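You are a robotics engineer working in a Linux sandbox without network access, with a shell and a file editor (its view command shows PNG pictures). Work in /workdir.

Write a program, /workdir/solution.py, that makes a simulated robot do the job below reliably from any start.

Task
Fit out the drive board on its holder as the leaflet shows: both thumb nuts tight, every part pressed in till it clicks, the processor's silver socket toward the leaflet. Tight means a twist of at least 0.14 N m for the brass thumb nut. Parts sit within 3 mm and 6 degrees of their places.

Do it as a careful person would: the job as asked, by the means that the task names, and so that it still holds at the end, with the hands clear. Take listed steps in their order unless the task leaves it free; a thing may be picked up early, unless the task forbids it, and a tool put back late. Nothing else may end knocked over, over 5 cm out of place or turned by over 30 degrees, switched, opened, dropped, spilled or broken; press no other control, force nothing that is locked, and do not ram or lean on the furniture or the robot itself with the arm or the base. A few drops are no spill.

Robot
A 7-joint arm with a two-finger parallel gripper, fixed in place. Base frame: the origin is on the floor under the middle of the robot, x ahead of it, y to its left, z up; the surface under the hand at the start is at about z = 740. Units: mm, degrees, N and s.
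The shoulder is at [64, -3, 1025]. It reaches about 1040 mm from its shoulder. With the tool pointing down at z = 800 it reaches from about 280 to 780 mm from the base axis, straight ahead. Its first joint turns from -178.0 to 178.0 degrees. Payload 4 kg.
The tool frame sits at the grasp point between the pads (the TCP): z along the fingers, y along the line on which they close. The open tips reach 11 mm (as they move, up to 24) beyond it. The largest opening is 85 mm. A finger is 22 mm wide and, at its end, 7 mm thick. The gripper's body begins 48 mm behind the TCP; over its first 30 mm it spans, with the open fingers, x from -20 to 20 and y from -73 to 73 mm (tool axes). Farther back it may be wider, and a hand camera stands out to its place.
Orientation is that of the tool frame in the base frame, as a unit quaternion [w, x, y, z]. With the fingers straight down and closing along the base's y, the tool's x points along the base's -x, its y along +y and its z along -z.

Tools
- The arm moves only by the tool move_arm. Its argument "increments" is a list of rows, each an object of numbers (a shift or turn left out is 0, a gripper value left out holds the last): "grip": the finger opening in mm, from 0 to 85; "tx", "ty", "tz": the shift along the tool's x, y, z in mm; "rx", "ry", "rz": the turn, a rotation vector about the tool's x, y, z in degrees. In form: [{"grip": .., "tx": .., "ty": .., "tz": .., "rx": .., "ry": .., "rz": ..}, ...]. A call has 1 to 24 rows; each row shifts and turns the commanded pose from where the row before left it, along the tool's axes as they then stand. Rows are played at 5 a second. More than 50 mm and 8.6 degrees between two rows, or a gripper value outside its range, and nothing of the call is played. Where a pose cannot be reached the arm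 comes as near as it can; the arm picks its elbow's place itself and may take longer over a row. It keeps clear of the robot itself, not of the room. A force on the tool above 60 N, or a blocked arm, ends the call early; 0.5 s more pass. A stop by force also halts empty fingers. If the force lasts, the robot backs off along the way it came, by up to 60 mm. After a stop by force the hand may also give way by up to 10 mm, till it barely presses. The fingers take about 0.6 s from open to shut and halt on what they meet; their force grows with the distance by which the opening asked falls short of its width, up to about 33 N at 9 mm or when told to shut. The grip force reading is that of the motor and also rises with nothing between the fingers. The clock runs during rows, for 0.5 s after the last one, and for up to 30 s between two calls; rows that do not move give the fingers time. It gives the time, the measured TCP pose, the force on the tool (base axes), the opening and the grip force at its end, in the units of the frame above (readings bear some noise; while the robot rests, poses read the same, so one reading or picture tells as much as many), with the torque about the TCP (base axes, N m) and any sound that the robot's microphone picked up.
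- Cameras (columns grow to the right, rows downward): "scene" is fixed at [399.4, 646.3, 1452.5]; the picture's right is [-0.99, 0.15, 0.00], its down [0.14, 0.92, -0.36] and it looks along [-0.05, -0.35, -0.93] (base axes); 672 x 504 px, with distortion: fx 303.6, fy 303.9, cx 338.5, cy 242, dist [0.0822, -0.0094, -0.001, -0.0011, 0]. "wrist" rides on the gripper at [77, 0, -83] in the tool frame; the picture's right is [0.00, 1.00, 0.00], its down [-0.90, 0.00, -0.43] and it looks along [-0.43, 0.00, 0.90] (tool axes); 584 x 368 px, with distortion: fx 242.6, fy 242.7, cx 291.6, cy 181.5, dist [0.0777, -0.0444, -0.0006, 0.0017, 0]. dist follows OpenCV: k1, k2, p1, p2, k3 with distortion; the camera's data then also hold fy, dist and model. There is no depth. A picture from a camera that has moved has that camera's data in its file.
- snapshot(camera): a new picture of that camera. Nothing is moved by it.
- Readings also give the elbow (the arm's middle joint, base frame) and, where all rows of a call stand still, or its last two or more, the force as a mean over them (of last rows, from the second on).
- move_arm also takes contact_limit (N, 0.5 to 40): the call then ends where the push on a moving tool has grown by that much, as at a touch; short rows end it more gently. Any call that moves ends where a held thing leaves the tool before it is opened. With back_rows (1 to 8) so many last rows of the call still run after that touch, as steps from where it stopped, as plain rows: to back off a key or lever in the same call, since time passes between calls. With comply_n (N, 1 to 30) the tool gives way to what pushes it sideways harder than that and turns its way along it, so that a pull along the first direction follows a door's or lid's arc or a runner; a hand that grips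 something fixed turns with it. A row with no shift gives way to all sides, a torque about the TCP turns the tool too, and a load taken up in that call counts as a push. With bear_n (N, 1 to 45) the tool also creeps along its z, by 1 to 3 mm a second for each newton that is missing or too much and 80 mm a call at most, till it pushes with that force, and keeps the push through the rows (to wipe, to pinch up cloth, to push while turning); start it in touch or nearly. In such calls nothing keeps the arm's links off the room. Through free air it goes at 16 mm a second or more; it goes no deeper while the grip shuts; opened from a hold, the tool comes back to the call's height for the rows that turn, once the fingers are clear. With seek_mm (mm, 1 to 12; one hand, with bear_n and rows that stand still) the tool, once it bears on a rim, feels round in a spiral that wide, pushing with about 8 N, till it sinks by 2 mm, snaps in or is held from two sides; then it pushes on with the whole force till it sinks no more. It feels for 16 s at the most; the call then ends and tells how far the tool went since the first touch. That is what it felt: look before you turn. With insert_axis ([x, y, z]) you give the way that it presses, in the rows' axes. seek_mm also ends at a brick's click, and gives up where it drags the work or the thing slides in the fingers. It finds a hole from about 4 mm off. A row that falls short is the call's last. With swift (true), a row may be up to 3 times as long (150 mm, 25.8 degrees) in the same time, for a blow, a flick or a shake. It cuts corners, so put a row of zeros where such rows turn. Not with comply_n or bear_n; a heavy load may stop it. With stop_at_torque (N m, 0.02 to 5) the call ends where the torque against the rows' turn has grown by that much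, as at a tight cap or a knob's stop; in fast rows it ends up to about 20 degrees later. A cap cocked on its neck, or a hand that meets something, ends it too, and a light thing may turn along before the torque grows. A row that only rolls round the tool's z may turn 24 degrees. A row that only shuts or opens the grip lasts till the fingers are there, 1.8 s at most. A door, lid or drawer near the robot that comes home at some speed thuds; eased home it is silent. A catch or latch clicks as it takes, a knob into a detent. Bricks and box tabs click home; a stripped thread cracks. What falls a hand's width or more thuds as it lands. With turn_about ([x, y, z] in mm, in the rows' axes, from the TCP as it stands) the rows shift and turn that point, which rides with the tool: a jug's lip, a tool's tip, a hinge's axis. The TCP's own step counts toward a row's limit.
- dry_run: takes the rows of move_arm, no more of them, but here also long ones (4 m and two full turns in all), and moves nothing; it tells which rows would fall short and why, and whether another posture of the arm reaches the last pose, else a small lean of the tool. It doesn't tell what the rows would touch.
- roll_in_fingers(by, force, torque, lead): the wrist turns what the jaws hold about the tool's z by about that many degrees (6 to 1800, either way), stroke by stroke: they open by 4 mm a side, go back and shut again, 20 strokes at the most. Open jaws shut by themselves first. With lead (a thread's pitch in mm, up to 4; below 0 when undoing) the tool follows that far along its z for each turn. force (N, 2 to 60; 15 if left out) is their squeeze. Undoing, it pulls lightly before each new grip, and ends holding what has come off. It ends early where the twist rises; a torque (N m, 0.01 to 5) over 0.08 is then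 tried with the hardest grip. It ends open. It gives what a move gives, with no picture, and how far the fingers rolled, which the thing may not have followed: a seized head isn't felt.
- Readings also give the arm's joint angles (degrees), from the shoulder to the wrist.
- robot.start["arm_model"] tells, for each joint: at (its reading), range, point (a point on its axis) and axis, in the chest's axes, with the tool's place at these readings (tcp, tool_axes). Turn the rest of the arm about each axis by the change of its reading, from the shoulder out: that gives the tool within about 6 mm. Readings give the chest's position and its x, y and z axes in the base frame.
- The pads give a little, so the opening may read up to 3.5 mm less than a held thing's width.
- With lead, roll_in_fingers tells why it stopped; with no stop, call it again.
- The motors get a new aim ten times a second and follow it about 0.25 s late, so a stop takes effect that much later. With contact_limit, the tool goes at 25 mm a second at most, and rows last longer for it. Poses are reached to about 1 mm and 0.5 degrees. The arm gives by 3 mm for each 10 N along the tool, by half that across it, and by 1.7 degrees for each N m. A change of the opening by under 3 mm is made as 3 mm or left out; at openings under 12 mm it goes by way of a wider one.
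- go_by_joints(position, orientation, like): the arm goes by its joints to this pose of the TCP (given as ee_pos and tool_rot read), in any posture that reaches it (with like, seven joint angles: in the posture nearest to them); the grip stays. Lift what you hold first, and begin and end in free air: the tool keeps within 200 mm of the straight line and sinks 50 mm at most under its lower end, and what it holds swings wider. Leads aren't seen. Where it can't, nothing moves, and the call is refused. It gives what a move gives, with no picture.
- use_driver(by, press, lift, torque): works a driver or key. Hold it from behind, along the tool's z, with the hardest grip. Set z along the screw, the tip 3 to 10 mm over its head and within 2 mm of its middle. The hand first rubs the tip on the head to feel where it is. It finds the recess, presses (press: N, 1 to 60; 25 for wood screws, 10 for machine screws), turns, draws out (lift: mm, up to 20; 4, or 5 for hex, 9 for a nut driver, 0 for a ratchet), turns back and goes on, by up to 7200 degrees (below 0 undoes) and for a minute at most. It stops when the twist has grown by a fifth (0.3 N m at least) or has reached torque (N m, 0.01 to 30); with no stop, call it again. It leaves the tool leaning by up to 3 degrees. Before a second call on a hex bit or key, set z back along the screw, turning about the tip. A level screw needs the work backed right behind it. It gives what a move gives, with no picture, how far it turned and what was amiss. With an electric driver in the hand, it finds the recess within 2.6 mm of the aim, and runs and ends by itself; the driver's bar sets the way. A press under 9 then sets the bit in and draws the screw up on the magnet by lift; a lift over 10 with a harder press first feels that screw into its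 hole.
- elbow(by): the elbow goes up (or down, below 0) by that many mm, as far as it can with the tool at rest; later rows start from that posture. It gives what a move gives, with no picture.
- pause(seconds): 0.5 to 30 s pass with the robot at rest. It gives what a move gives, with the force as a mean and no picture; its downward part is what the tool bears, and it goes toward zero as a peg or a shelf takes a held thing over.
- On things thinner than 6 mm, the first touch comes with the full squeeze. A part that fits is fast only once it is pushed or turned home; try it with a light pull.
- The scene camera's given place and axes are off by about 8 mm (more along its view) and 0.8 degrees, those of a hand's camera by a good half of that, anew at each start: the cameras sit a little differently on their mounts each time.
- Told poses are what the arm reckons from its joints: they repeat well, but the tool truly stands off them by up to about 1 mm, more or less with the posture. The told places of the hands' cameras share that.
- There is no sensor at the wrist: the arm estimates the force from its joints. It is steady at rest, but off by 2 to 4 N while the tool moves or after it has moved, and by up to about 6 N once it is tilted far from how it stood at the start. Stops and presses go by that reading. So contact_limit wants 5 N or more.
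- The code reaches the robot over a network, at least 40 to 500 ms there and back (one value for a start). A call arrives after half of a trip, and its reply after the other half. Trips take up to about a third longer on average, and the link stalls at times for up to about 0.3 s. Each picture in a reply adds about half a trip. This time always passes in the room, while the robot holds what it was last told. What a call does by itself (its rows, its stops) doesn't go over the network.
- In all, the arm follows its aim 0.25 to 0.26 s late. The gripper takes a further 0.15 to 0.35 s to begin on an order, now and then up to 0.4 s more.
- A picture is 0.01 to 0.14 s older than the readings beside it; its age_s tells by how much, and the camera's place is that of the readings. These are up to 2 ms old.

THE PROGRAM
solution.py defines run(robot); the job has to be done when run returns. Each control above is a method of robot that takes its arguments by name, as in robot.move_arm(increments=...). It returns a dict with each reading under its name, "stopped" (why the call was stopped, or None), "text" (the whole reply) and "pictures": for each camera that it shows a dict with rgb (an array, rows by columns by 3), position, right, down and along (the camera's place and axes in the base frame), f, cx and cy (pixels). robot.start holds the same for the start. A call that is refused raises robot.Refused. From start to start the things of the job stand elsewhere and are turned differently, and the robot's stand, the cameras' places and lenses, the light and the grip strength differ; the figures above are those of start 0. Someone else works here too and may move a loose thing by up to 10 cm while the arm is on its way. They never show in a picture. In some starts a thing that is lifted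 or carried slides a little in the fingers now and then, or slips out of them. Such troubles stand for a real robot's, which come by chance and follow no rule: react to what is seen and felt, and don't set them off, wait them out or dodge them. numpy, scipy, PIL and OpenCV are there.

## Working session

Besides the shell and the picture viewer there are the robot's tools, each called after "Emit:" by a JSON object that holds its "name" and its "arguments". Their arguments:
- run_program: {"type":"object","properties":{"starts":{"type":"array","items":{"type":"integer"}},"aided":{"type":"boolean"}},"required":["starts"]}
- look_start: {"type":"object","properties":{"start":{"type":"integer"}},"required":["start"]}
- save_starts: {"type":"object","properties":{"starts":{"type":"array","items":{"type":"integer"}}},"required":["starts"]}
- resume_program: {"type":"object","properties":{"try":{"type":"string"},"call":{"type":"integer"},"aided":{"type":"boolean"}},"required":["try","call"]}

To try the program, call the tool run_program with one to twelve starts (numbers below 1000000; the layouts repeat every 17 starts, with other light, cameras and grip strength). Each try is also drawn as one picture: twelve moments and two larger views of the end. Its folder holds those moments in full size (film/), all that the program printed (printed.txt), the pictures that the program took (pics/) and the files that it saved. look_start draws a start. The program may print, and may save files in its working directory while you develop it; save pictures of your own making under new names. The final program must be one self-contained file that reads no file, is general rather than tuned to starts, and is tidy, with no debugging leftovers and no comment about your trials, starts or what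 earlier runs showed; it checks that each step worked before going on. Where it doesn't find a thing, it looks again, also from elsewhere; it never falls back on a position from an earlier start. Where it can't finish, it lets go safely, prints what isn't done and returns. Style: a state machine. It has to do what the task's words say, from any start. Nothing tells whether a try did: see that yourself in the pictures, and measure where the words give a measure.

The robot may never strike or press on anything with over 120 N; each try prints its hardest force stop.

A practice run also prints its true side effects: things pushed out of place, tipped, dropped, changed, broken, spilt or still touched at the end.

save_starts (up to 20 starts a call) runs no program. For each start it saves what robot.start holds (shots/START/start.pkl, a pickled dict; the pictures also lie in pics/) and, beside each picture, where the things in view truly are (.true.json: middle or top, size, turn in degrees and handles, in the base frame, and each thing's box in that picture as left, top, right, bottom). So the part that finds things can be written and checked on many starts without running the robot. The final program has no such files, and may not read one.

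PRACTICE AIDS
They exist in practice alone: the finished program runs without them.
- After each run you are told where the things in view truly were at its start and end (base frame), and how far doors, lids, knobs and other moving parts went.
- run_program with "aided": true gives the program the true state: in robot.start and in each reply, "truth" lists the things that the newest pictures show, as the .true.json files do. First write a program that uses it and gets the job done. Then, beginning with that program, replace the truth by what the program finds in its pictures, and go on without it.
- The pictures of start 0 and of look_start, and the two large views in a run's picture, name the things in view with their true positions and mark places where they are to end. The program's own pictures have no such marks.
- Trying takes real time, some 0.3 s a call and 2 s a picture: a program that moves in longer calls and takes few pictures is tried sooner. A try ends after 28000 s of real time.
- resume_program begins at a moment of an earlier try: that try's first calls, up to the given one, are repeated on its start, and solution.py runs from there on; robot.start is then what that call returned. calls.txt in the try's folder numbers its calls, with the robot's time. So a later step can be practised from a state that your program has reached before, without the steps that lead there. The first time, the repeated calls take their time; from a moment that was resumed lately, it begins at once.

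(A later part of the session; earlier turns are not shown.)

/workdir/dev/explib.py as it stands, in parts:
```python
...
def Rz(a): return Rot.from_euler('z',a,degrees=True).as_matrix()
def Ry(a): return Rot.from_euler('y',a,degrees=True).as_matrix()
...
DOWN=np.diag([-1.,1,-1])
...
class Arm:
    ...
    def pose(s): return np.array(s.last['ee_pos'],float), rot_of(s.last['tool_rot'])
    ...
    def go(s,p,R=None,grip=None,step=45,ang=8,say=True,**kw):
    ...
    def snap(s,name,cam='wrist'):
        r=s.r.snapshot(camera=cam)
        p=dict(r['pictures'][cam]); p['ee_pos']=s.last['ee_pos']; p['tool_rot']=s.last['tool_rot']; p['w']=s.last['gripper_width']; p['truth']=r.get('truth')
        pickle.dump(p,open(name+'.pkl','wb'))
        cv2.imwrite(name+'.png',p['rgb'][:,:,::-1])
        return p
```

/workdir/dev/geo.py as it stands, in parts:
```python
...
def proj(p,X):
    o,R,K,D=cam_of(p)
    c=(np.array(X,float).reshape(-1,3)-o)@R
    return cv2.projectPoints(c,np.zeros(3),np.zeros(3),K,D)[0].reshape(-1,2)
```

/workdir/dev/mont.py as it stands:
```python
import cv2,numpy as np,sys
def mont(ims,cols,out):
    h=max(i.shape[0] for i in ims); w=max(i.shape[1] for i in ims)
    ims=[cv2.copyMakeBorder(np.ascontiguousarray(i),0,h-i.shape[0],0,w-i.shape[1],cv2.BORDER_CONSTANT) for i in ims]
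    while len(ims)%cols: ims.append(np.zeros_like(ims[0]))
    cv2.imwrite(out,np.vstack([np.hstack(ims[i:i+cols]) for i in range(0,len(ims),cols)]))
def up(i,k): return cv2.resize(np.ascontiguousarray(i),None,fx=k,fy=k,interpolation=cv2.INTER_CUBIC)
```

View /workdir/dev/a.png

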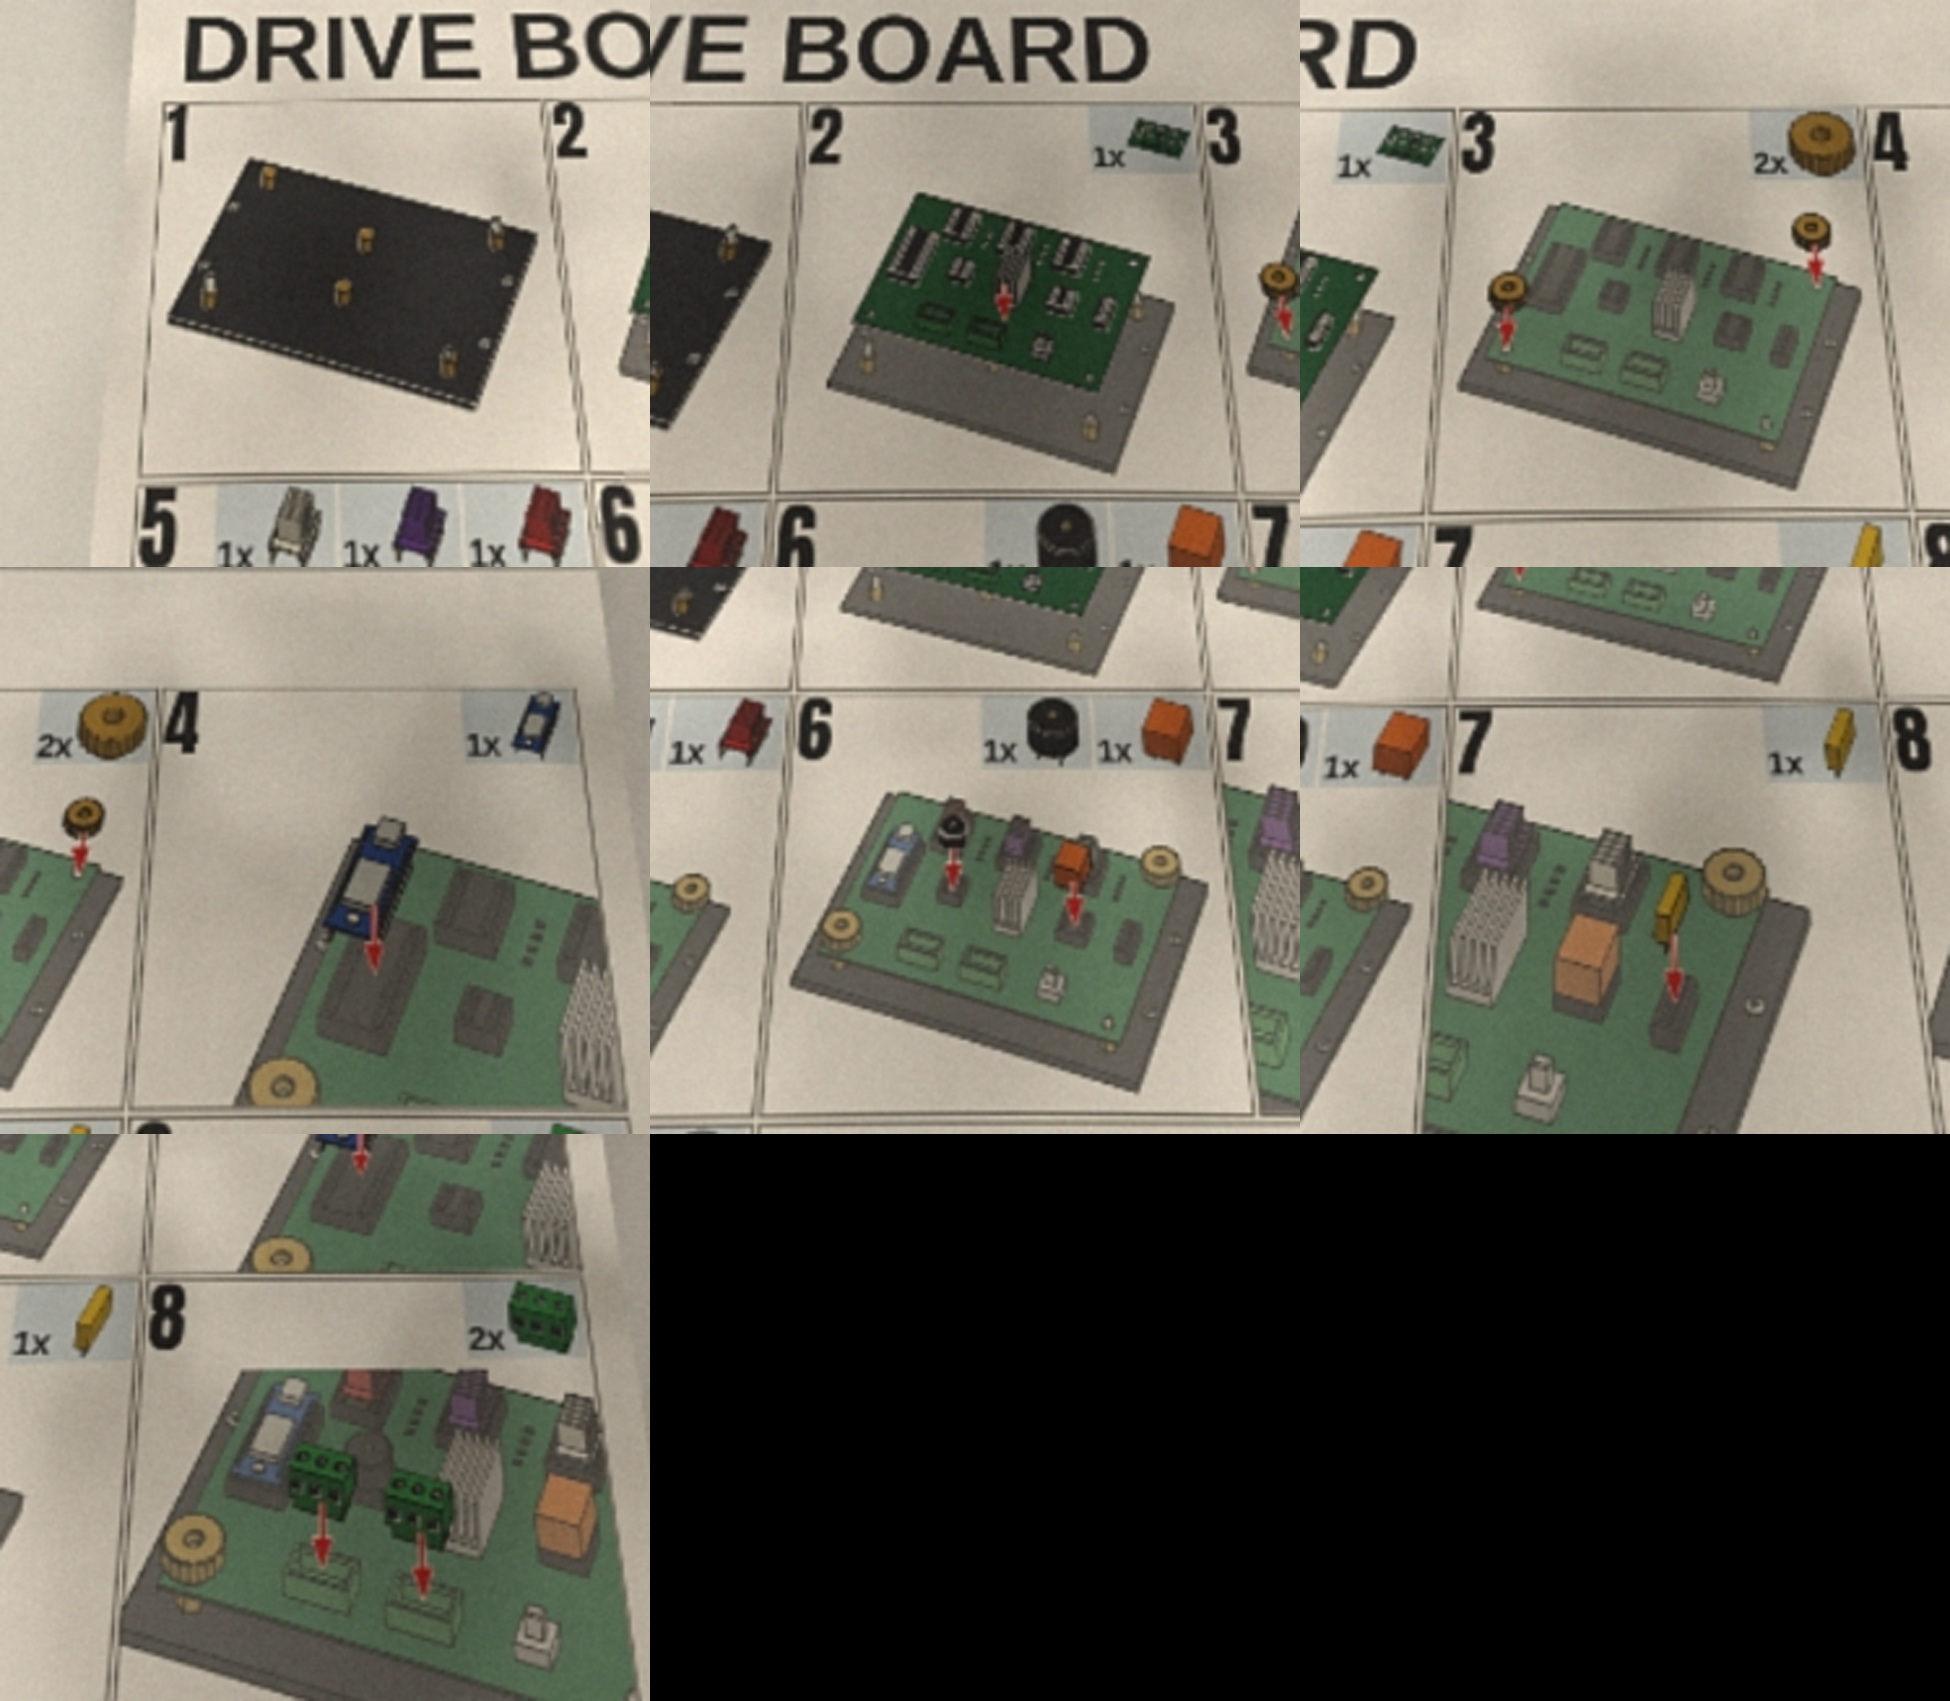

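View /workdir/dev/b.png

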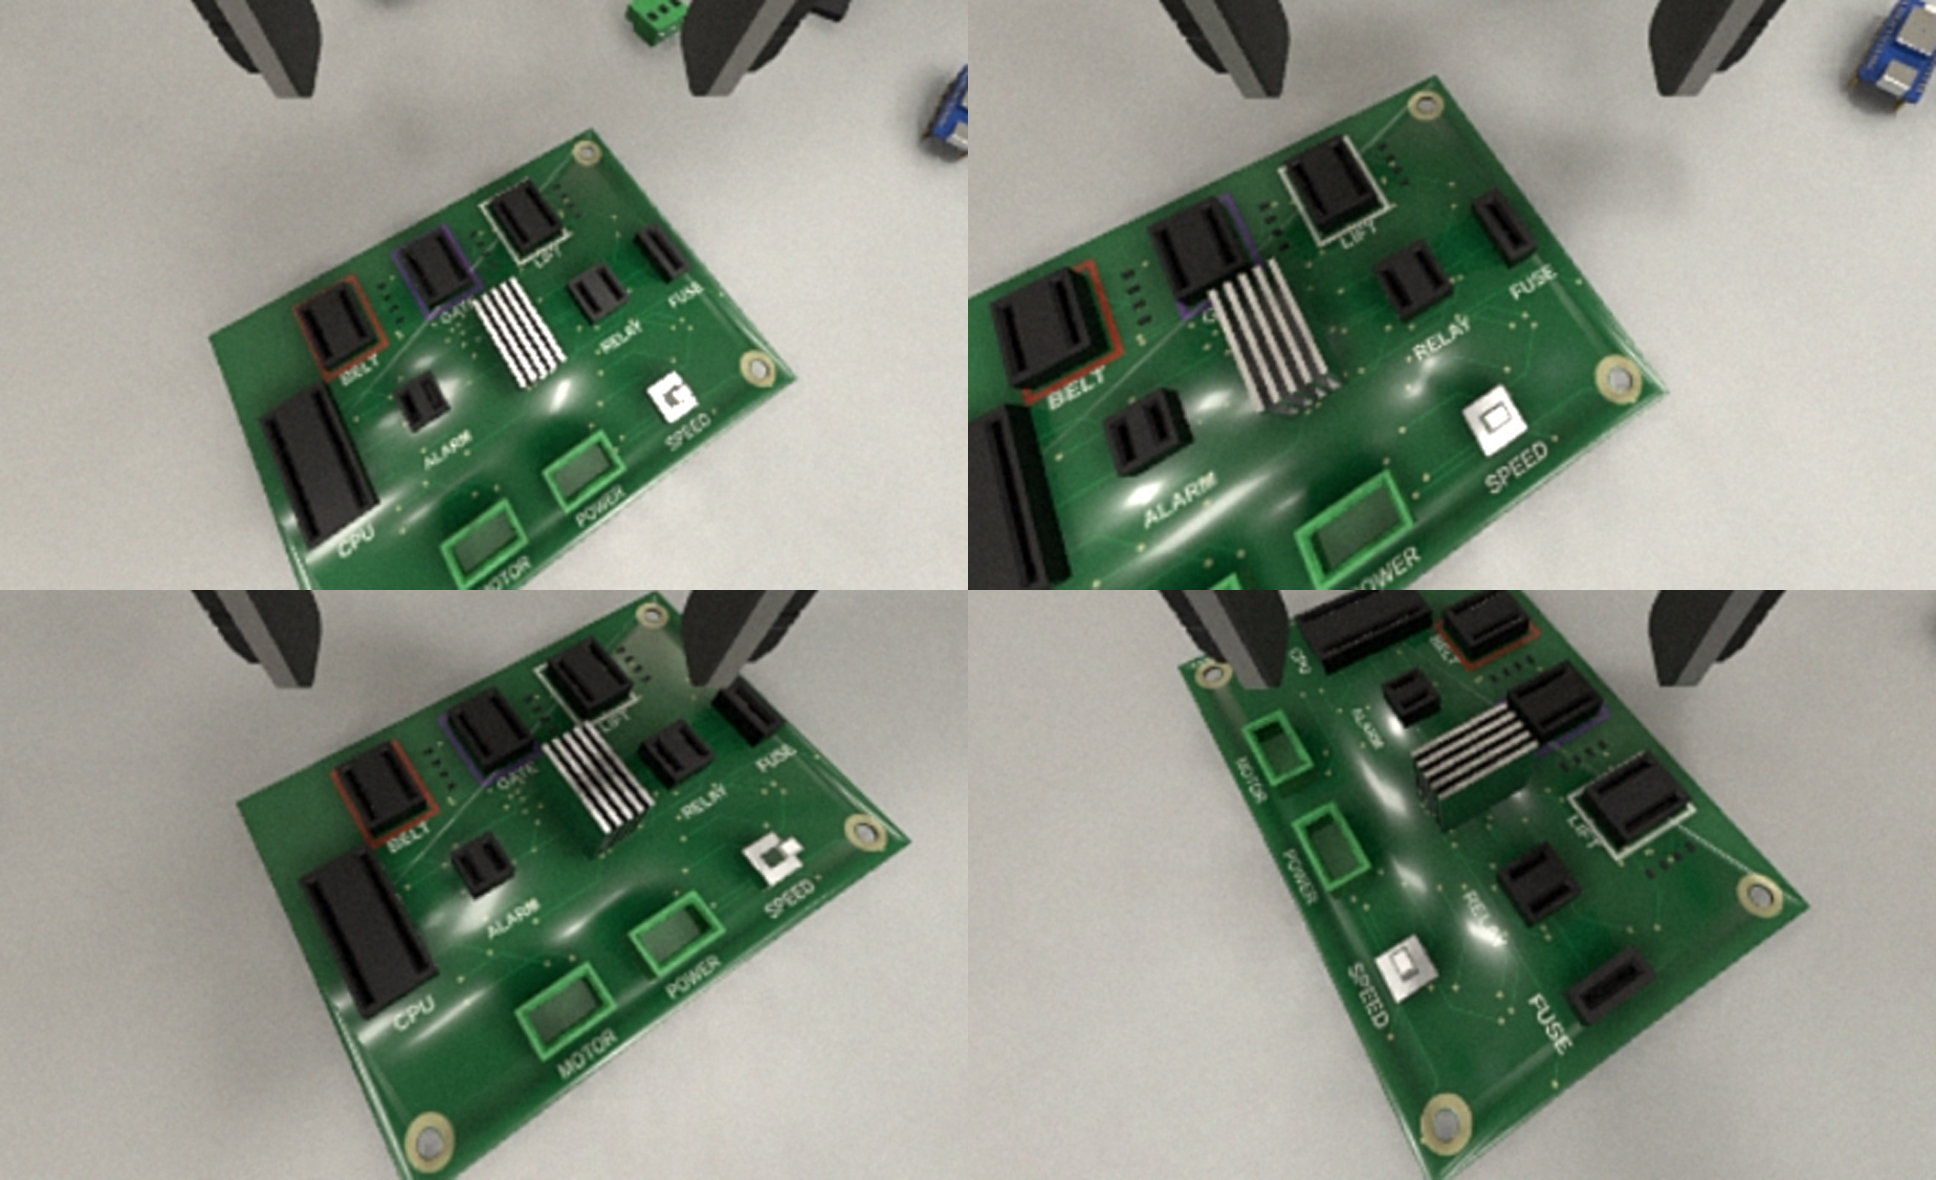

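```bash
cd /workdir/runs/004_start0; python3 -c "
import sys; sys.path.insert(0,'/workdir/dev')
from mont import *
fs=['holder_0a','holder_0_45_-70','holder_0_-45_70','holder_2_45_-70']
ims=[up(cv2.imread(f+'.png')[::-1,::-1][60:368,70:510],2.2) for f in fs]
mont(ims,2,'/workdir/dev/b.png')
"
```

```text
(no output)
```

View /workdir/dev/b.png

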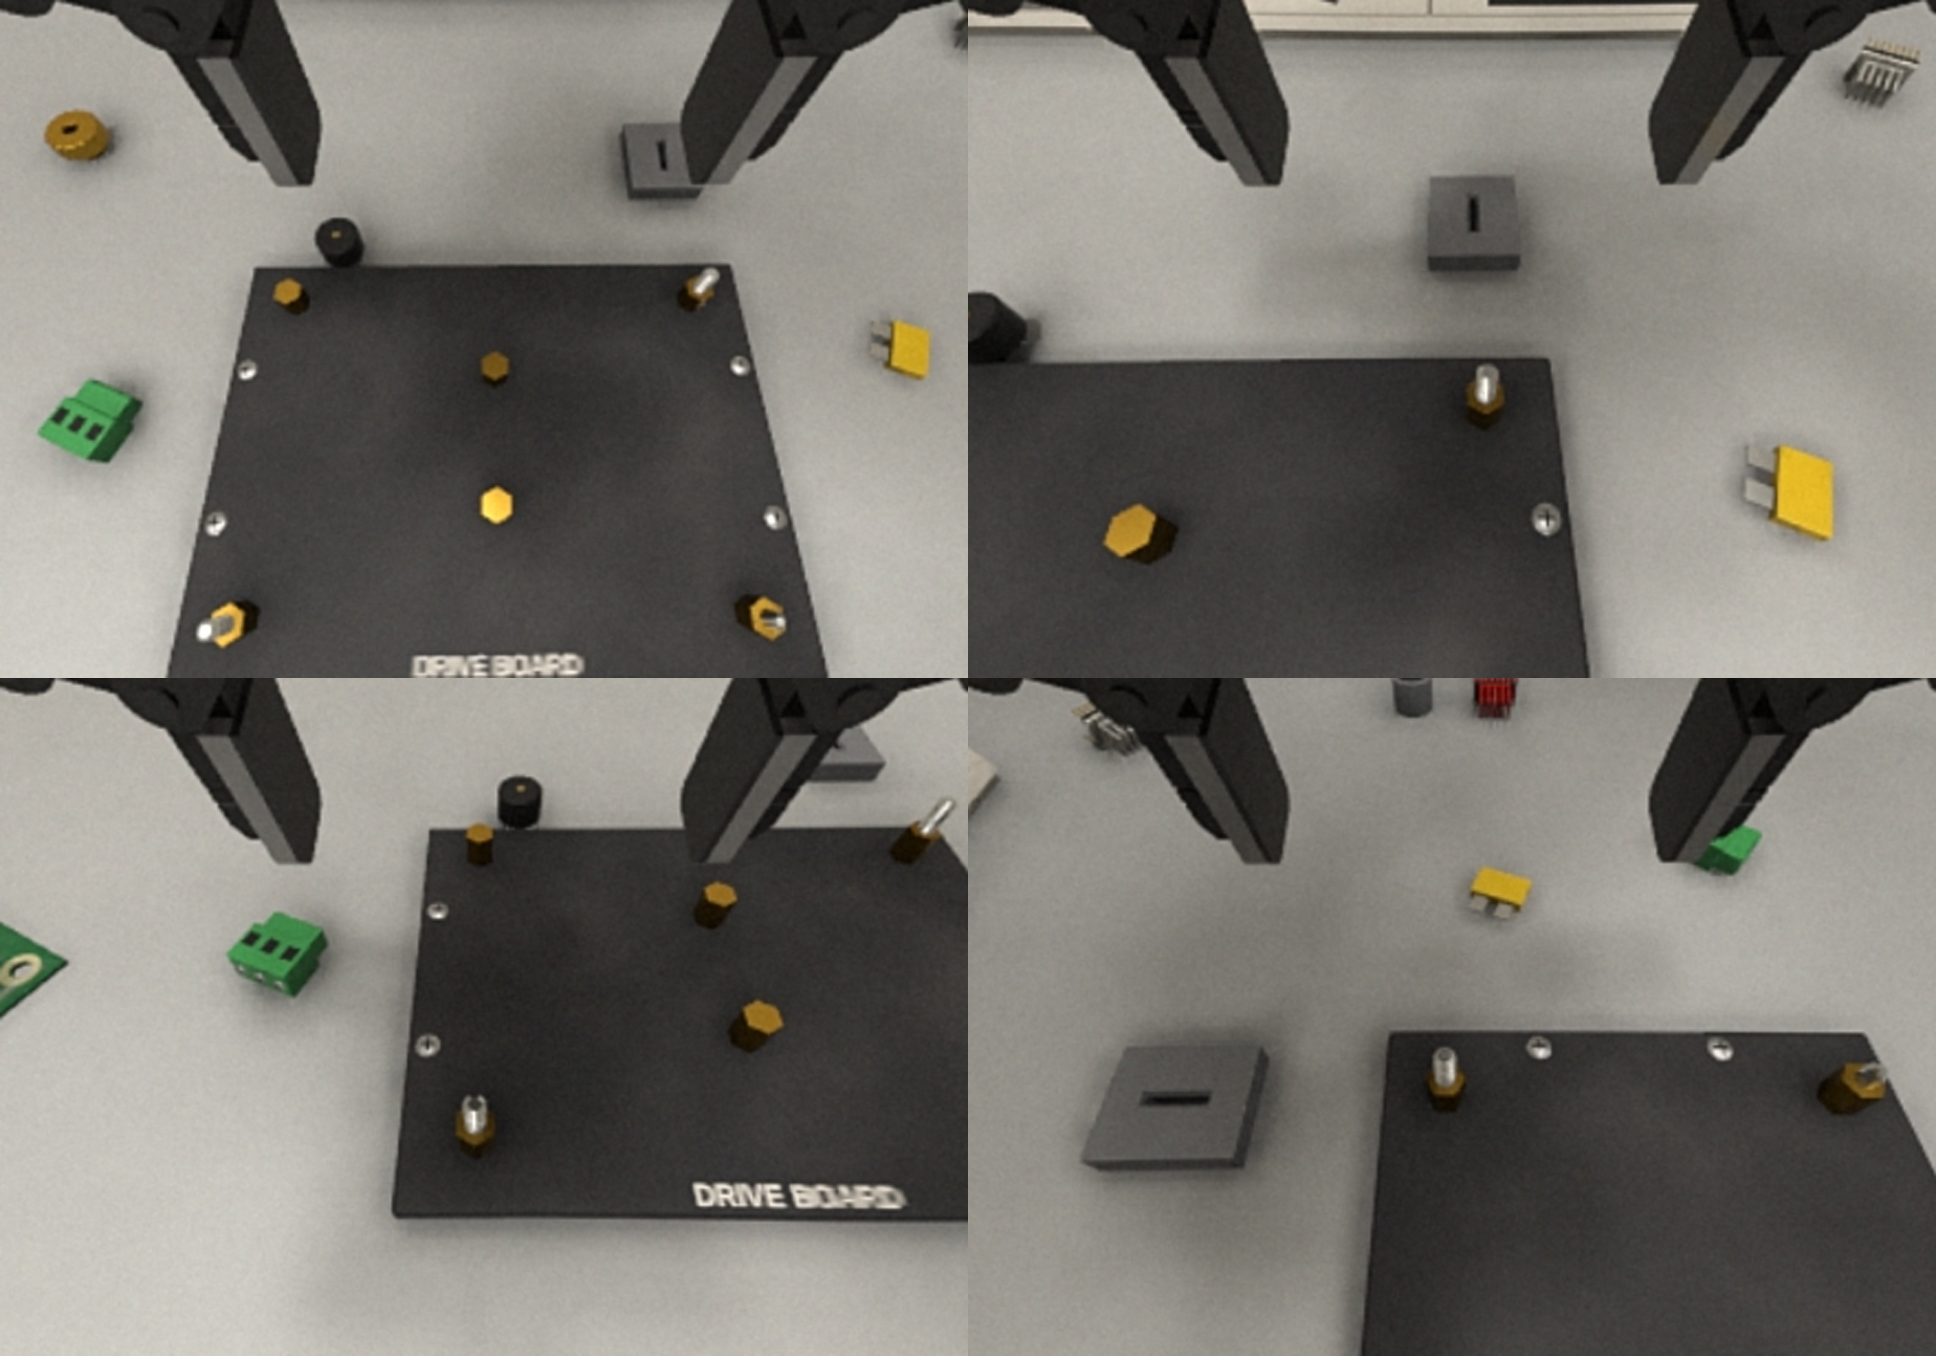

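```bash
cd /workdir; cat >> dev/explib.py <<'EOF'
S0=np.array([60.,0,1025]); L1,L2,L3=420.8,314.4,309.5
def wrap(a): return (a+180)%360-180
def ik(p,R):
    W=np.array(p,float)-L3*R[:,2]-S0
    r=np.hypot(W[0],W[1]); d=np.linalg.norm(W)
    if d>728 or d<270: return None
    q1=np.degrees(np.arctan2(W[1],W[0]))
    q4=np.degrees(np.arccos((d*d-L1*L1-L2*L2)/(2*L1*L2)))
    q2=np.degrees(np.arctan2(r,W[2])-np.arctan2(L2*np.sin(np.radians(q4)),L1+L2*np.cos(np.radians(q4))))
    M=(Rz(q1)@Ry(q2+q4)).T@R@Rz(180)
    a,b,c=Rot.from_matrix(M).as_euler('ZYZ',degrees=True)
    if abs(a)>110: a,b,c=wrap(a+180),-b,wrap(c+180)
    q=np.array([q1,q2,0,q4,-a,b,-c])
    if abs(b)>113 or abs(c)>168: return None
    return q
def quat(R):
    x,y,z,w=Rot.from_matrix(R).as_quat(); return [float(w),float(x),float(y),float(z)]
def jgo(a,p,R):
    q=ik(p,R)
    if q is None: print('no ik',np.round(p)); return False
    try: a.last=a.r.go_by_joints(position=[float(v) for v in p],orientation=quat(R),like=[float(v) for v in q])
    except a.r.Refused as e: print('refused',e); return False
    p1,R1=a.pose()
    print('jgo',np.round(p,1),'err',(p1-p).round(2),Rot.from_matrix(R1@R.T).as_rotvec(degrees=True).round(2),'q',q.round(0),np.round(a.last['joint angles']),'t',a.last['t'],a.last['stopped'])
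    return True
EOF
cat > dev/e3.py <<'EOF'
def look(a,name,P,yaw,tilt,at=(15,0,42)):
    R=Rz(yaw)@Ry(-tilt)@DOWN
    p=np.array(P,float)-R@np.array(at,float)
    if ik(p,R) is None or ik(p+[0,0,90],R) is None: print('skip',name); return
    if not jgo(a,p+[0,0,90],R): return
    a.go(p,R); a.snap(name); a.go(p+[0,0,90],R,say=False)
def run(robot):
    a=Arm(robot)
    T=robot.start['truth']
    R=Rz(180)@DOWN
    jgo(a,[500,150,950],R); print(a.last['text'])
    for k in range(3):
        a.last=robot.move_arm(increments=[dict(tx=0)]); print(a.pose()[0],a.last['tool_rot'],a.last['t'])
    for d in (10,-10,1,1,-1,-1,0.3,0.3,0.3,-0.3,-0.3,-0.3):
        a.last=robot.move_arm(increments=[dict(tx=d)]); print(d,a.pose()[0],a.last['tool_rot'],a.last['force'],a.last['t'])
        a.last=robot.pause(seconds=0.5); print('   ',a.pose()[0],a.last['tool_rot'],a.last['force'],a.last['t'])
    for i,nm in ((2,'nut'),(3,'cpu'),(5,'drv'),(7,'relay'),(8,'buzz'),(9,'fuse'),(11,'term'),(12,'knob')):
        t=T[i]; P=t['centre']
        for k in range(4):
            look(a,f'{nm}_{k}',P,t['yaw']+90*k,25 if nm!='knob' else 0)
        look(a,f'{nm}_top',P,180,-25)
EOF
cat dev/explib.py dev/e3.py > solution.py
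```

```text
(no output)
```

Emit:
{"name": "run_program", "arguments": {"starts": [0], "aided": true}}

```text
start 0: the program ran to its end; ended at 344 s after 168 calls; force stops 0; side effects: none; picture: runs/005_start0/film.png
truly, at the start (base frame, mm): green drive board middle [566.0, 505.0, 754.0], turned -119.0 degrees; brass thumb nut middle [700.0, 376.0, 747.0], turned 135.0 degrees; brass thumb nut middle [422.0, 102.0, 747.0], turned -146.0 degrees; blue processor module middle [446.0, 322.0, 747.0], turned -7.0 degrees; red motor driver middle [600.0, -82.0, 747.0], turned 89.0 degrees; purple motor driver middle [343.0, 4.0, 747.0], turned 10.0 degrees; white motor driver middle [767.0, -50.0, 747.0], turned 148.0 degrees; orange relay middle [435.0, 178.0, 748.0], turned 92.0 degrees; round buzzer middle [645.0, 256.0, 749.0], turned 141.0 degrees; yellow fuse middle [604.0, 44.0, 742.0], turned 67.0 degrees; green terminal block middle [579.0, 333.0, 746.0], turned -114.0 degrees; green terminal block middle [521.0, 21.0, 746.0], turned 51.0 degrees; grey speed knob middle [639.0, -82.0, 748.0], turned 28.0 degrees
truly, at the end (base frame, mm): green drive board middle [566.0, 505.0, 754.0], turned -119.0 degrees; brass thumb nut middle [700.0, 376.0, 747.0], turned 135.0 degrees; brass thumb nut middle [422.0, 102.0, 747.0], turned -146.0 degrees; blue processor module middle [446.0, 322.0, 747.0], turned -7.0 degrees; red motor driver middle [600.0, -82.0, 747.0], turned 89.0 degrees; purple motor driver middle [334.0, 103.0, 747.0], turned -3.0 degrees; white motor driver middle [767.0, -50.0, 747.0], turned 148.0 degrees; orange relay middle [435.0, 178.0, 748.0], turned 92.0 degrees; round buzzer middle [645.0, 256.0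, 749.0], turned 141.0 degrees; yellow fuse middle [604.0, 44.0, 742.0], turned 67.0 degrees; green terminal block middle [579.0, 333.0, 746.0], turned -114.0 degrees; green terminal block middle [521.0, 21.0, 746.0], turned 51.0 degrees; grey speed knob middle [639.0, -82.0, 748.0], turned 28.0 degrees; small gripper middle [515.0, -155.0, 801.0], turned -90.0 degrees; servo controller middle [605.0, -155.0, 751.0], turned -90.0 degrees; wooden gripper stand middle [515.0, -155.0, 786.0], turned -90.0 degrees
18.4  17.8 790.4] err [ 0.02 -0.17  0.5 ] [-0.12  0.11  0.19] F [1.6, -0.5, 0.0] w 85.2 st None t 264.7 []
jgo [524.2  18.4 880.4] err [0.07 0.02 0.1 ] [0.14 0.07 0.07] q [ -6.  45.   0.  75. -13.  81. -28.] [ -7.  45.  -1.  75. -13.  81. -28.] t 270.3 None
go [524.2  18.4 790.4] err [-0.03 -0.58 -0.1 ] [-0.28 -0.04  0.06] F [3.5, -0.1, -1.0] w 85.2 st None t 271.7 []
jgo [523.6  24.2 880.4] err [-0.12  0.37  0.3 ] [-0.14 -0.26 -0.12] q [13. 44.  0. 78. 15. 79. 32.] [13. 44. -0. 78. 16. 79. 32.] t 277.6 None
go [523.6  24.2 790.4] err [-0.42  0.27 -0.5 ] [-0.01  0.23  0.31] F [2.0, -0.5, 1.0] w 85.2 st None t 279.0 []
jgo [517.8  23.6 880.4] err [-0.77 -0.42  0.4 ] [-0.1   0.03  0.07] q [ 17.  25.   0. 117.  43.  31.  89.] [ 16.  25.   0. 117.  43.  31.  89.] t 284.6 None
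go [517.8  23.6 790.4] err [ 1.13  0.58 -0.7 ] [-0.15  0.17 -0.07] F [2.1, 1.5, 1.7] w 85.2 st None t 286.0 []
jgo [489.7  21.  867.7] err [ 0.14  0.1  -0.33] [-0.22  0.04 -0.05] q [  4.  20.   0. 130.  19.   5. -23.] [  4.  20.  -1. 130.  22.   6. -26.] t 294.7 None
go [489.7  21.  777.7] err [-0.36  0.2   1.07] [ 0.22 -0.07  0.05] F [0.2, -2.1, 0.3] w 85.2 st None t 295.9 []
jgo [652.2 -75.  880. ] err [-0.44  0.56  0.  ] [ 0.03 -0.11 -0.23] q [  -7.   47.    0.   66.   -0.   67. -145.] [  -7.   47.    0.   66.   -0.   67. -145.] t 304.8 None
go [652.2 -75.  790. ] err [ 0.66 -0.74 -0.1 ] [0.06 0.25 0.38] F [0.7, -2.9, 0.0] w 85.2 st None t 306.2 []
jgo [632.  -68.8 880. ] err [0.04 0.06 0.  ] [ 0.06  0.1  -0.01] q [ -7.  44.   0.  72.   0.  64. -55.] [ -8.  44.  -2.  72.   1.  64. -56.] t 313.6 None
go [632.  -68.8 790. ] err [-0.06  0.26 -0.1 ] [ 0.06  0.1  -0.01] F [1.7, -0.8, -0.7] w 85.2 st None t 314.9 []
jgo [625.8 -89.  880. ] err [-0.16 -0.06  0.1 ] [0.   0.   0.02] q [-9. 44.  0. 73. -0. 64. 37.] [-10.  44.  -1.  73.   1.  64.  37.] t 322.6 None
go [625.8 -89.  790. ] err [ 0.34 -0.06  0.2 ] [-0.03  0.11  0.02] F [3.6, 0.6, 1.8] w 85.2 st None t 323.9 []
jgo [646.  -95.2 880. ] err [0.06 0.14 0.2 ] [-0.26  0.02  0.15] q [ -9.  47.   0.  67.  -0.  67. 127.] [ -9.  46.   1.  67.  -1.  66. 128.] t 331.3 None
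go [646.  -95.2 790. ] err [-0.04  0.24 -0.1 ] [ 0.26 -0.02 -0.01] F [3.2, 1.3, -0.9] w 85.2 st None t 332.7 []
jgo [607.7 -82.  869.7] err [ 0.14 -0.4   0.27] [-0.02 -0.07  0.11] q [-11.  31.   0. 108. -16.  18.  25.] [-11.  31.   0. 108. -17.  18.  27.] t 340.7 None
go [607.7 -82.  779.7] err [-0.46  0.3   0.27] [0.   0.04 0.  ] F [3.1, -1.0, 2.7] w 85.2 st None t 342.1 []
```

```bash
cd /workdir; head -60 runs/005_start0/printed.txt | cut -c1-200; grep -E "skip|refused" runs/005_start0/printed.txt
```

```text
jgo [500 150 950] err [-0.1  0.2  0.7] [-0.   -0.11  0.  ] q [ 19.  26.   0.  91.   0.  63. -19.] [ 20.  26.   1.  91.  -0.  63. -18.] t 8.1 None
t: 8.1
ee_pos: [499.9, 150.2, 950.7]
tool_rot: [0.0, 1.0, 0.0, 0.001]
force: [4.2, 0.0, -0.1]
torque: [-0.06, 0.56, 0.04]
gripper_width: 85.2
grip_force: 0.0
joint angles: [19.5, 26.0, 1.1, 91.0, -0.5, 62.9, -18.2]
elbow: [236.0, 56.0, 1403.0]
chest position: [-0.0, -0.1, 1024.9]
chest axes: [[1.0, 0.0, 0.0], [0.0, 1.0, 0.0], [0.0, 0.0, 1.0]]
[500.  149.7 950.3] [0.001, 1.0, 0.001, 0.0] 9.1
[500.  149.7 950.4] [0.001, 1.0, 0.001, 0.0] 10.1
[500.  149.7 950.3] [0.001, 1.0, 0.001, 0.0] 11.1
10 [510.3 150.  949.7] [0.001, 1.0, 0.001, -0.001] [2.0, 0.6, -1.8] 12.1
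    [510.1 150.  949.9] [0.001, 1.0, 0.001, 0.0] [1.9, 0.7, -1.6] 13.4
-10 [500.2 149.5 950.4] [0.0, 1.0, 0.001, 0.001] [1.3, -0.3, -1.2] 14.4
    [500.3 149.4 950.3] [0.001, 1.0, 0.001, 0.0] [1.5, -0.4, -1.3] 15.7
1 [501.8 150.4 950.4] [0.0, 1.0, 0.001, 0.0] [2.4, -0.8, -1.3] 16.7
    [501.6 150.4 950.2] [0.001, 1.0, 0.001, 0.0] [2.6, -0.7, -1.0] 18.0
1 [501.6 150.4 950.2] [0.001, 1.0, 0.001, 0.0] [2.5, -0.7, -1.0] 19.0
    [501.6 150.4 950.2] [0.001, 1.0, 0.001, 0.0] [2.5, -0.7, -1.0] 20.3
-1 [501.6 150.4 950.2] [0.001, 1.0, 0.001, 0.0] [2.5, -0.7, -1.2] 21.4
    [501.6 150.4 950.2] [0.001, 1.0, 0.001, 0.0] [2.4, -0.6, -1.1] 22.7
-1 [500.  150.5 950. ] [0.001, 1.0, 0.001, 0.0] [1.9, 1.0, 0.7] 23.6
    [500.1 150.4 950.2] [0.001, 1.0, 0.001, 0.0] [2.0, 1.1, 0.6] 24.9
0.3 [500.1 150.4 950.2] [0.001, 1.0, 0.001, 0.0] [2.0, 1.1, 0.7] 25.9
    [500.1 150.4 950.2] [0.001, 1.0, 0.001, 0.0] [1.9, 1.2, 0.8] 27.2
0.3 [501.1 150.1 950.1] [0.001, 1.0, 0.001, 0.0] [1.7, 0.5, 1.2] 28.2
    [501.  150.1 950. ] [0.001, 1.0, 0.001, 0.0] [1.7, 0.6, 1.3] 29.5
0.3 [501.  150.1 950. ] [0.001, 1.0, 0.001, 0.0] [1.7, 0.5, 1.3] 30.5
    [501.  150.1 950. ] [0.001, 1.0, 0.001, 0.0] [1.6, 0.7, 1.3] 31.8
-0.3 [501.  150.1 950. ] [0.001, 1.0, 0.001, 0.0] [1.6, 0.6, 1.3] 32.8
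    [501.  150.1 950. ] [0.001, 1.0, 0.001, 0.0] [1.6, 0.8, 1.3] 34.1
-0.3 [499.9 150.2 949.9] [0.001, 1.0, 0.001, 0.0] [2.0, 1.7, 0.5] 35.1
    [500.4 150.2 949.8] [0.001, 1.0, 0.001, 0.0] [1.3, 1.2, 1.6] 36.4
-0.3 [500.4 150.2 949.9] [0.001, 1.0, 0.001, 0.0] [1.3, 1.2, 1.7] 37.4
    [500.4 150.2 949.9] [0.001, 1.0, 0.001, 0.0] [1.3, 1.3, 1.6] 38.7
jgo [425.4 104.3 881.4] err [0.36 0.28 0.2 ] [0.11 0.17 0.04] q [21. 38.  0. 90.  6. 76. 11.] [20. 38. -1. 90.  6. 76. 11.] t 41.2 None
go [425.4 104.3 791.4] err [-0.24 -0.52 -0.9 ] [-0.19 -0.07 -0.02] F [0.9, 0.9, -0.5] w 85.2 st None t 42.8 []
jgo [419.7 105.4 881.4] err [ 0.12 -0.34  0.2 ] [0.08 0.13 0.28] q [ 37.  23.   0. 119.  37.  45.  59.] [ 36.  23.  -1. 119.  37.  45.  59.] t 48.2 None
go [419.7 105.4 791.4] err [-0.28 -0.04 -0.7 ] [-0.16 -0.06 -0.24] F [2.3, 0.7, 1.0] w 85.2 st None t 49.8 []
skip nut_2
jgo [424.3  98.6 881.4] err [0.38 0.14 0.1 ] [0.13 0.02 0.28] q [ -1.  31.   0. 104. -23.  62. -41.] [ -1.  31.   0. 104. -23.  62. -40.] t 57.8 None
go [424.3  98.6 791.4] err [-0.02 -0.46 -0.5 ] [ 0.21  0.16 -0.23] F [1.3, 0.1, -3.0] w 85.2 st None t 59.2 []
skip nut_top
jgo [441.9 322.5 881.4] err [-0.08  0.29 -0.5 ] [-0.09  0.25  0.05] q [ 53.  29.   0. 107.  38.  36.  90.] [ 52.  30.  -2. 107.  39.  37.  89.] t 68.8 None
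go [441.9 322.5 791.4] err [-0.08  0.19  0.3 ] [-0.01 -0.23  0.07] F [2.2, 0.1, 1.1] w 85.2 st None t 70.1 []
jgo [445.5 317.9 881.4] err [-0.19 -0.08 -0.5 ] [-0.22 -0.03  0.1 ] q [ 27.  29.   0. 109. -39.  34. -93.] [ 27.  29.   0. 109. -39.  34. -93.] t 81.9 None
go [445.5 317.9 791.4] err [0.61 0.42 0.4 ] [ 0.21 -0.07 -0.24] F [1.0, 0.4, 0.4] w 85.2 st None t 83.1 []
jgo [450.1 321.5 881.4] err [-0.02 -0.09 -0.  ] [-0.13 -0.12  0.1 ] q [ 30.  49.   0.  66. -15.  85. -33.] [ 30.  50.  -1.  66. -14.  85. -34.] t 88.7 None
go [450.1 321.5 791.4] err [0.08 0.31 0.6 ] [0.23 0.22 0.02] F [2.7, 1.1, -0.4] w 85.2 st None t 89.9 []
jgo [446.5 326.1 881.4] err [ 0.19 -0.02 -0.1 ] [ 0.12  0.1  -0.  ] q [49. 50.  0. 65. 14. 86. 31.] [48. 50. -2. 65. 15. 86. 30.] t 95.8 None
go [446.5 326.1 791.4] err [0.59 0.58 0.5 ] [-0.22 -0.05 -0.05] F [1.6, -0.7, 0.5] w 85.2 st None t 97.0 []
jgo [414.7 322.  868.7] err [-0.16  0.1  -0.23] [ 0.16 -0.18 -0.2 ] q [ 55.  28.   0. 114.  43.  31. -91.] [ 56.  28.   1. 114.  43.  30. -91.] t 105.7 None
go [414.7 322.  778.7] err [-0.26 -1.3   0.07] [-0.16  0.04  0.2 ] F [3.1, -0.4, 0.4] w 85.2 st None t 106.9 []
skip drv_0
jgo [ 3.437e+02 -1.000e-01  8.814e+02] err [ 0.28 -0.11 -0.3 ] [-0.01  0.3   0.29] q [-23.  21.   0. 124. -27.  53. -38.] [-22.  21.   2. 124. -27.  53. -37.] t 113.2 None
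go [ 3.437e+02 -1.000e-01  7.914e+02] err [0.08 0.09 0.2 ] [ 0.09 -0.02 -0.12] F [2.8, -1.2, 1.0] w 85.2 st None t 114.3 []
skip nut_2
skip nut_top
skip drv_0
skip drv_top
skip buzz_1
```

```bash
cd /workdir/runs/005_start0; cat > /workdir/dev/crops.py <<'EOF'
import sys,pickle,glob,os; sys.path.insert(0,'/workdir/dev')
from mont import *; from geo import *
def crop(p,P,h=45,k=4.3):
    u,v=proj(p,P)[0]; im=cv2.copyMakeBorder(p['rgb'][:,:,::-1],200,200,200,200,cv2.BORDER_CONSTANT)
    u=int(u)+200; v=int(v)+200
    return up(im[v-h:v+h,u-h:u+h][::-1,::-1],k)
EOF
python3 -c "
import sys; sys.path.insert(0,'/workdir/dev')
from crops import *
P=dict(nut=[422,102,747],cpu=[446,322,747],relay=[435,178,748],buzz=[645,256,749],fuse=[604,44,742],term=[521,21,746],knob=[639,-82,748])
for out,names in (('a',['nut','cpu','relay','buzz']),('b',['fuse','term','knob'])):
  ims=[]
  for n in names:
    for k in ['0','1','2','3','top']:
        f=f'{n}_{k}.pkl'
        ims.append(crop(pickle.load(open(f,'rb')),P[n],*((55,3.5) if n=='cpu' else (38,5))) if os.path.exists(f) else np.zeros((10,10,3),np.uint8))
  if out=='b':
    for k in '123': ims.append(crop(pickle.load(open(f'drv_{k}.pkl','rb')),[343,4,747],38,5))
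    for k in '12': ims.append(crop(pickle.load(open(f'knob_{k}.pkl','rb')),[600,-82,747],38,5))
  mont(ims,5,f'/workdir/dev/{out}.png')
"
```

```text
(no output)
```

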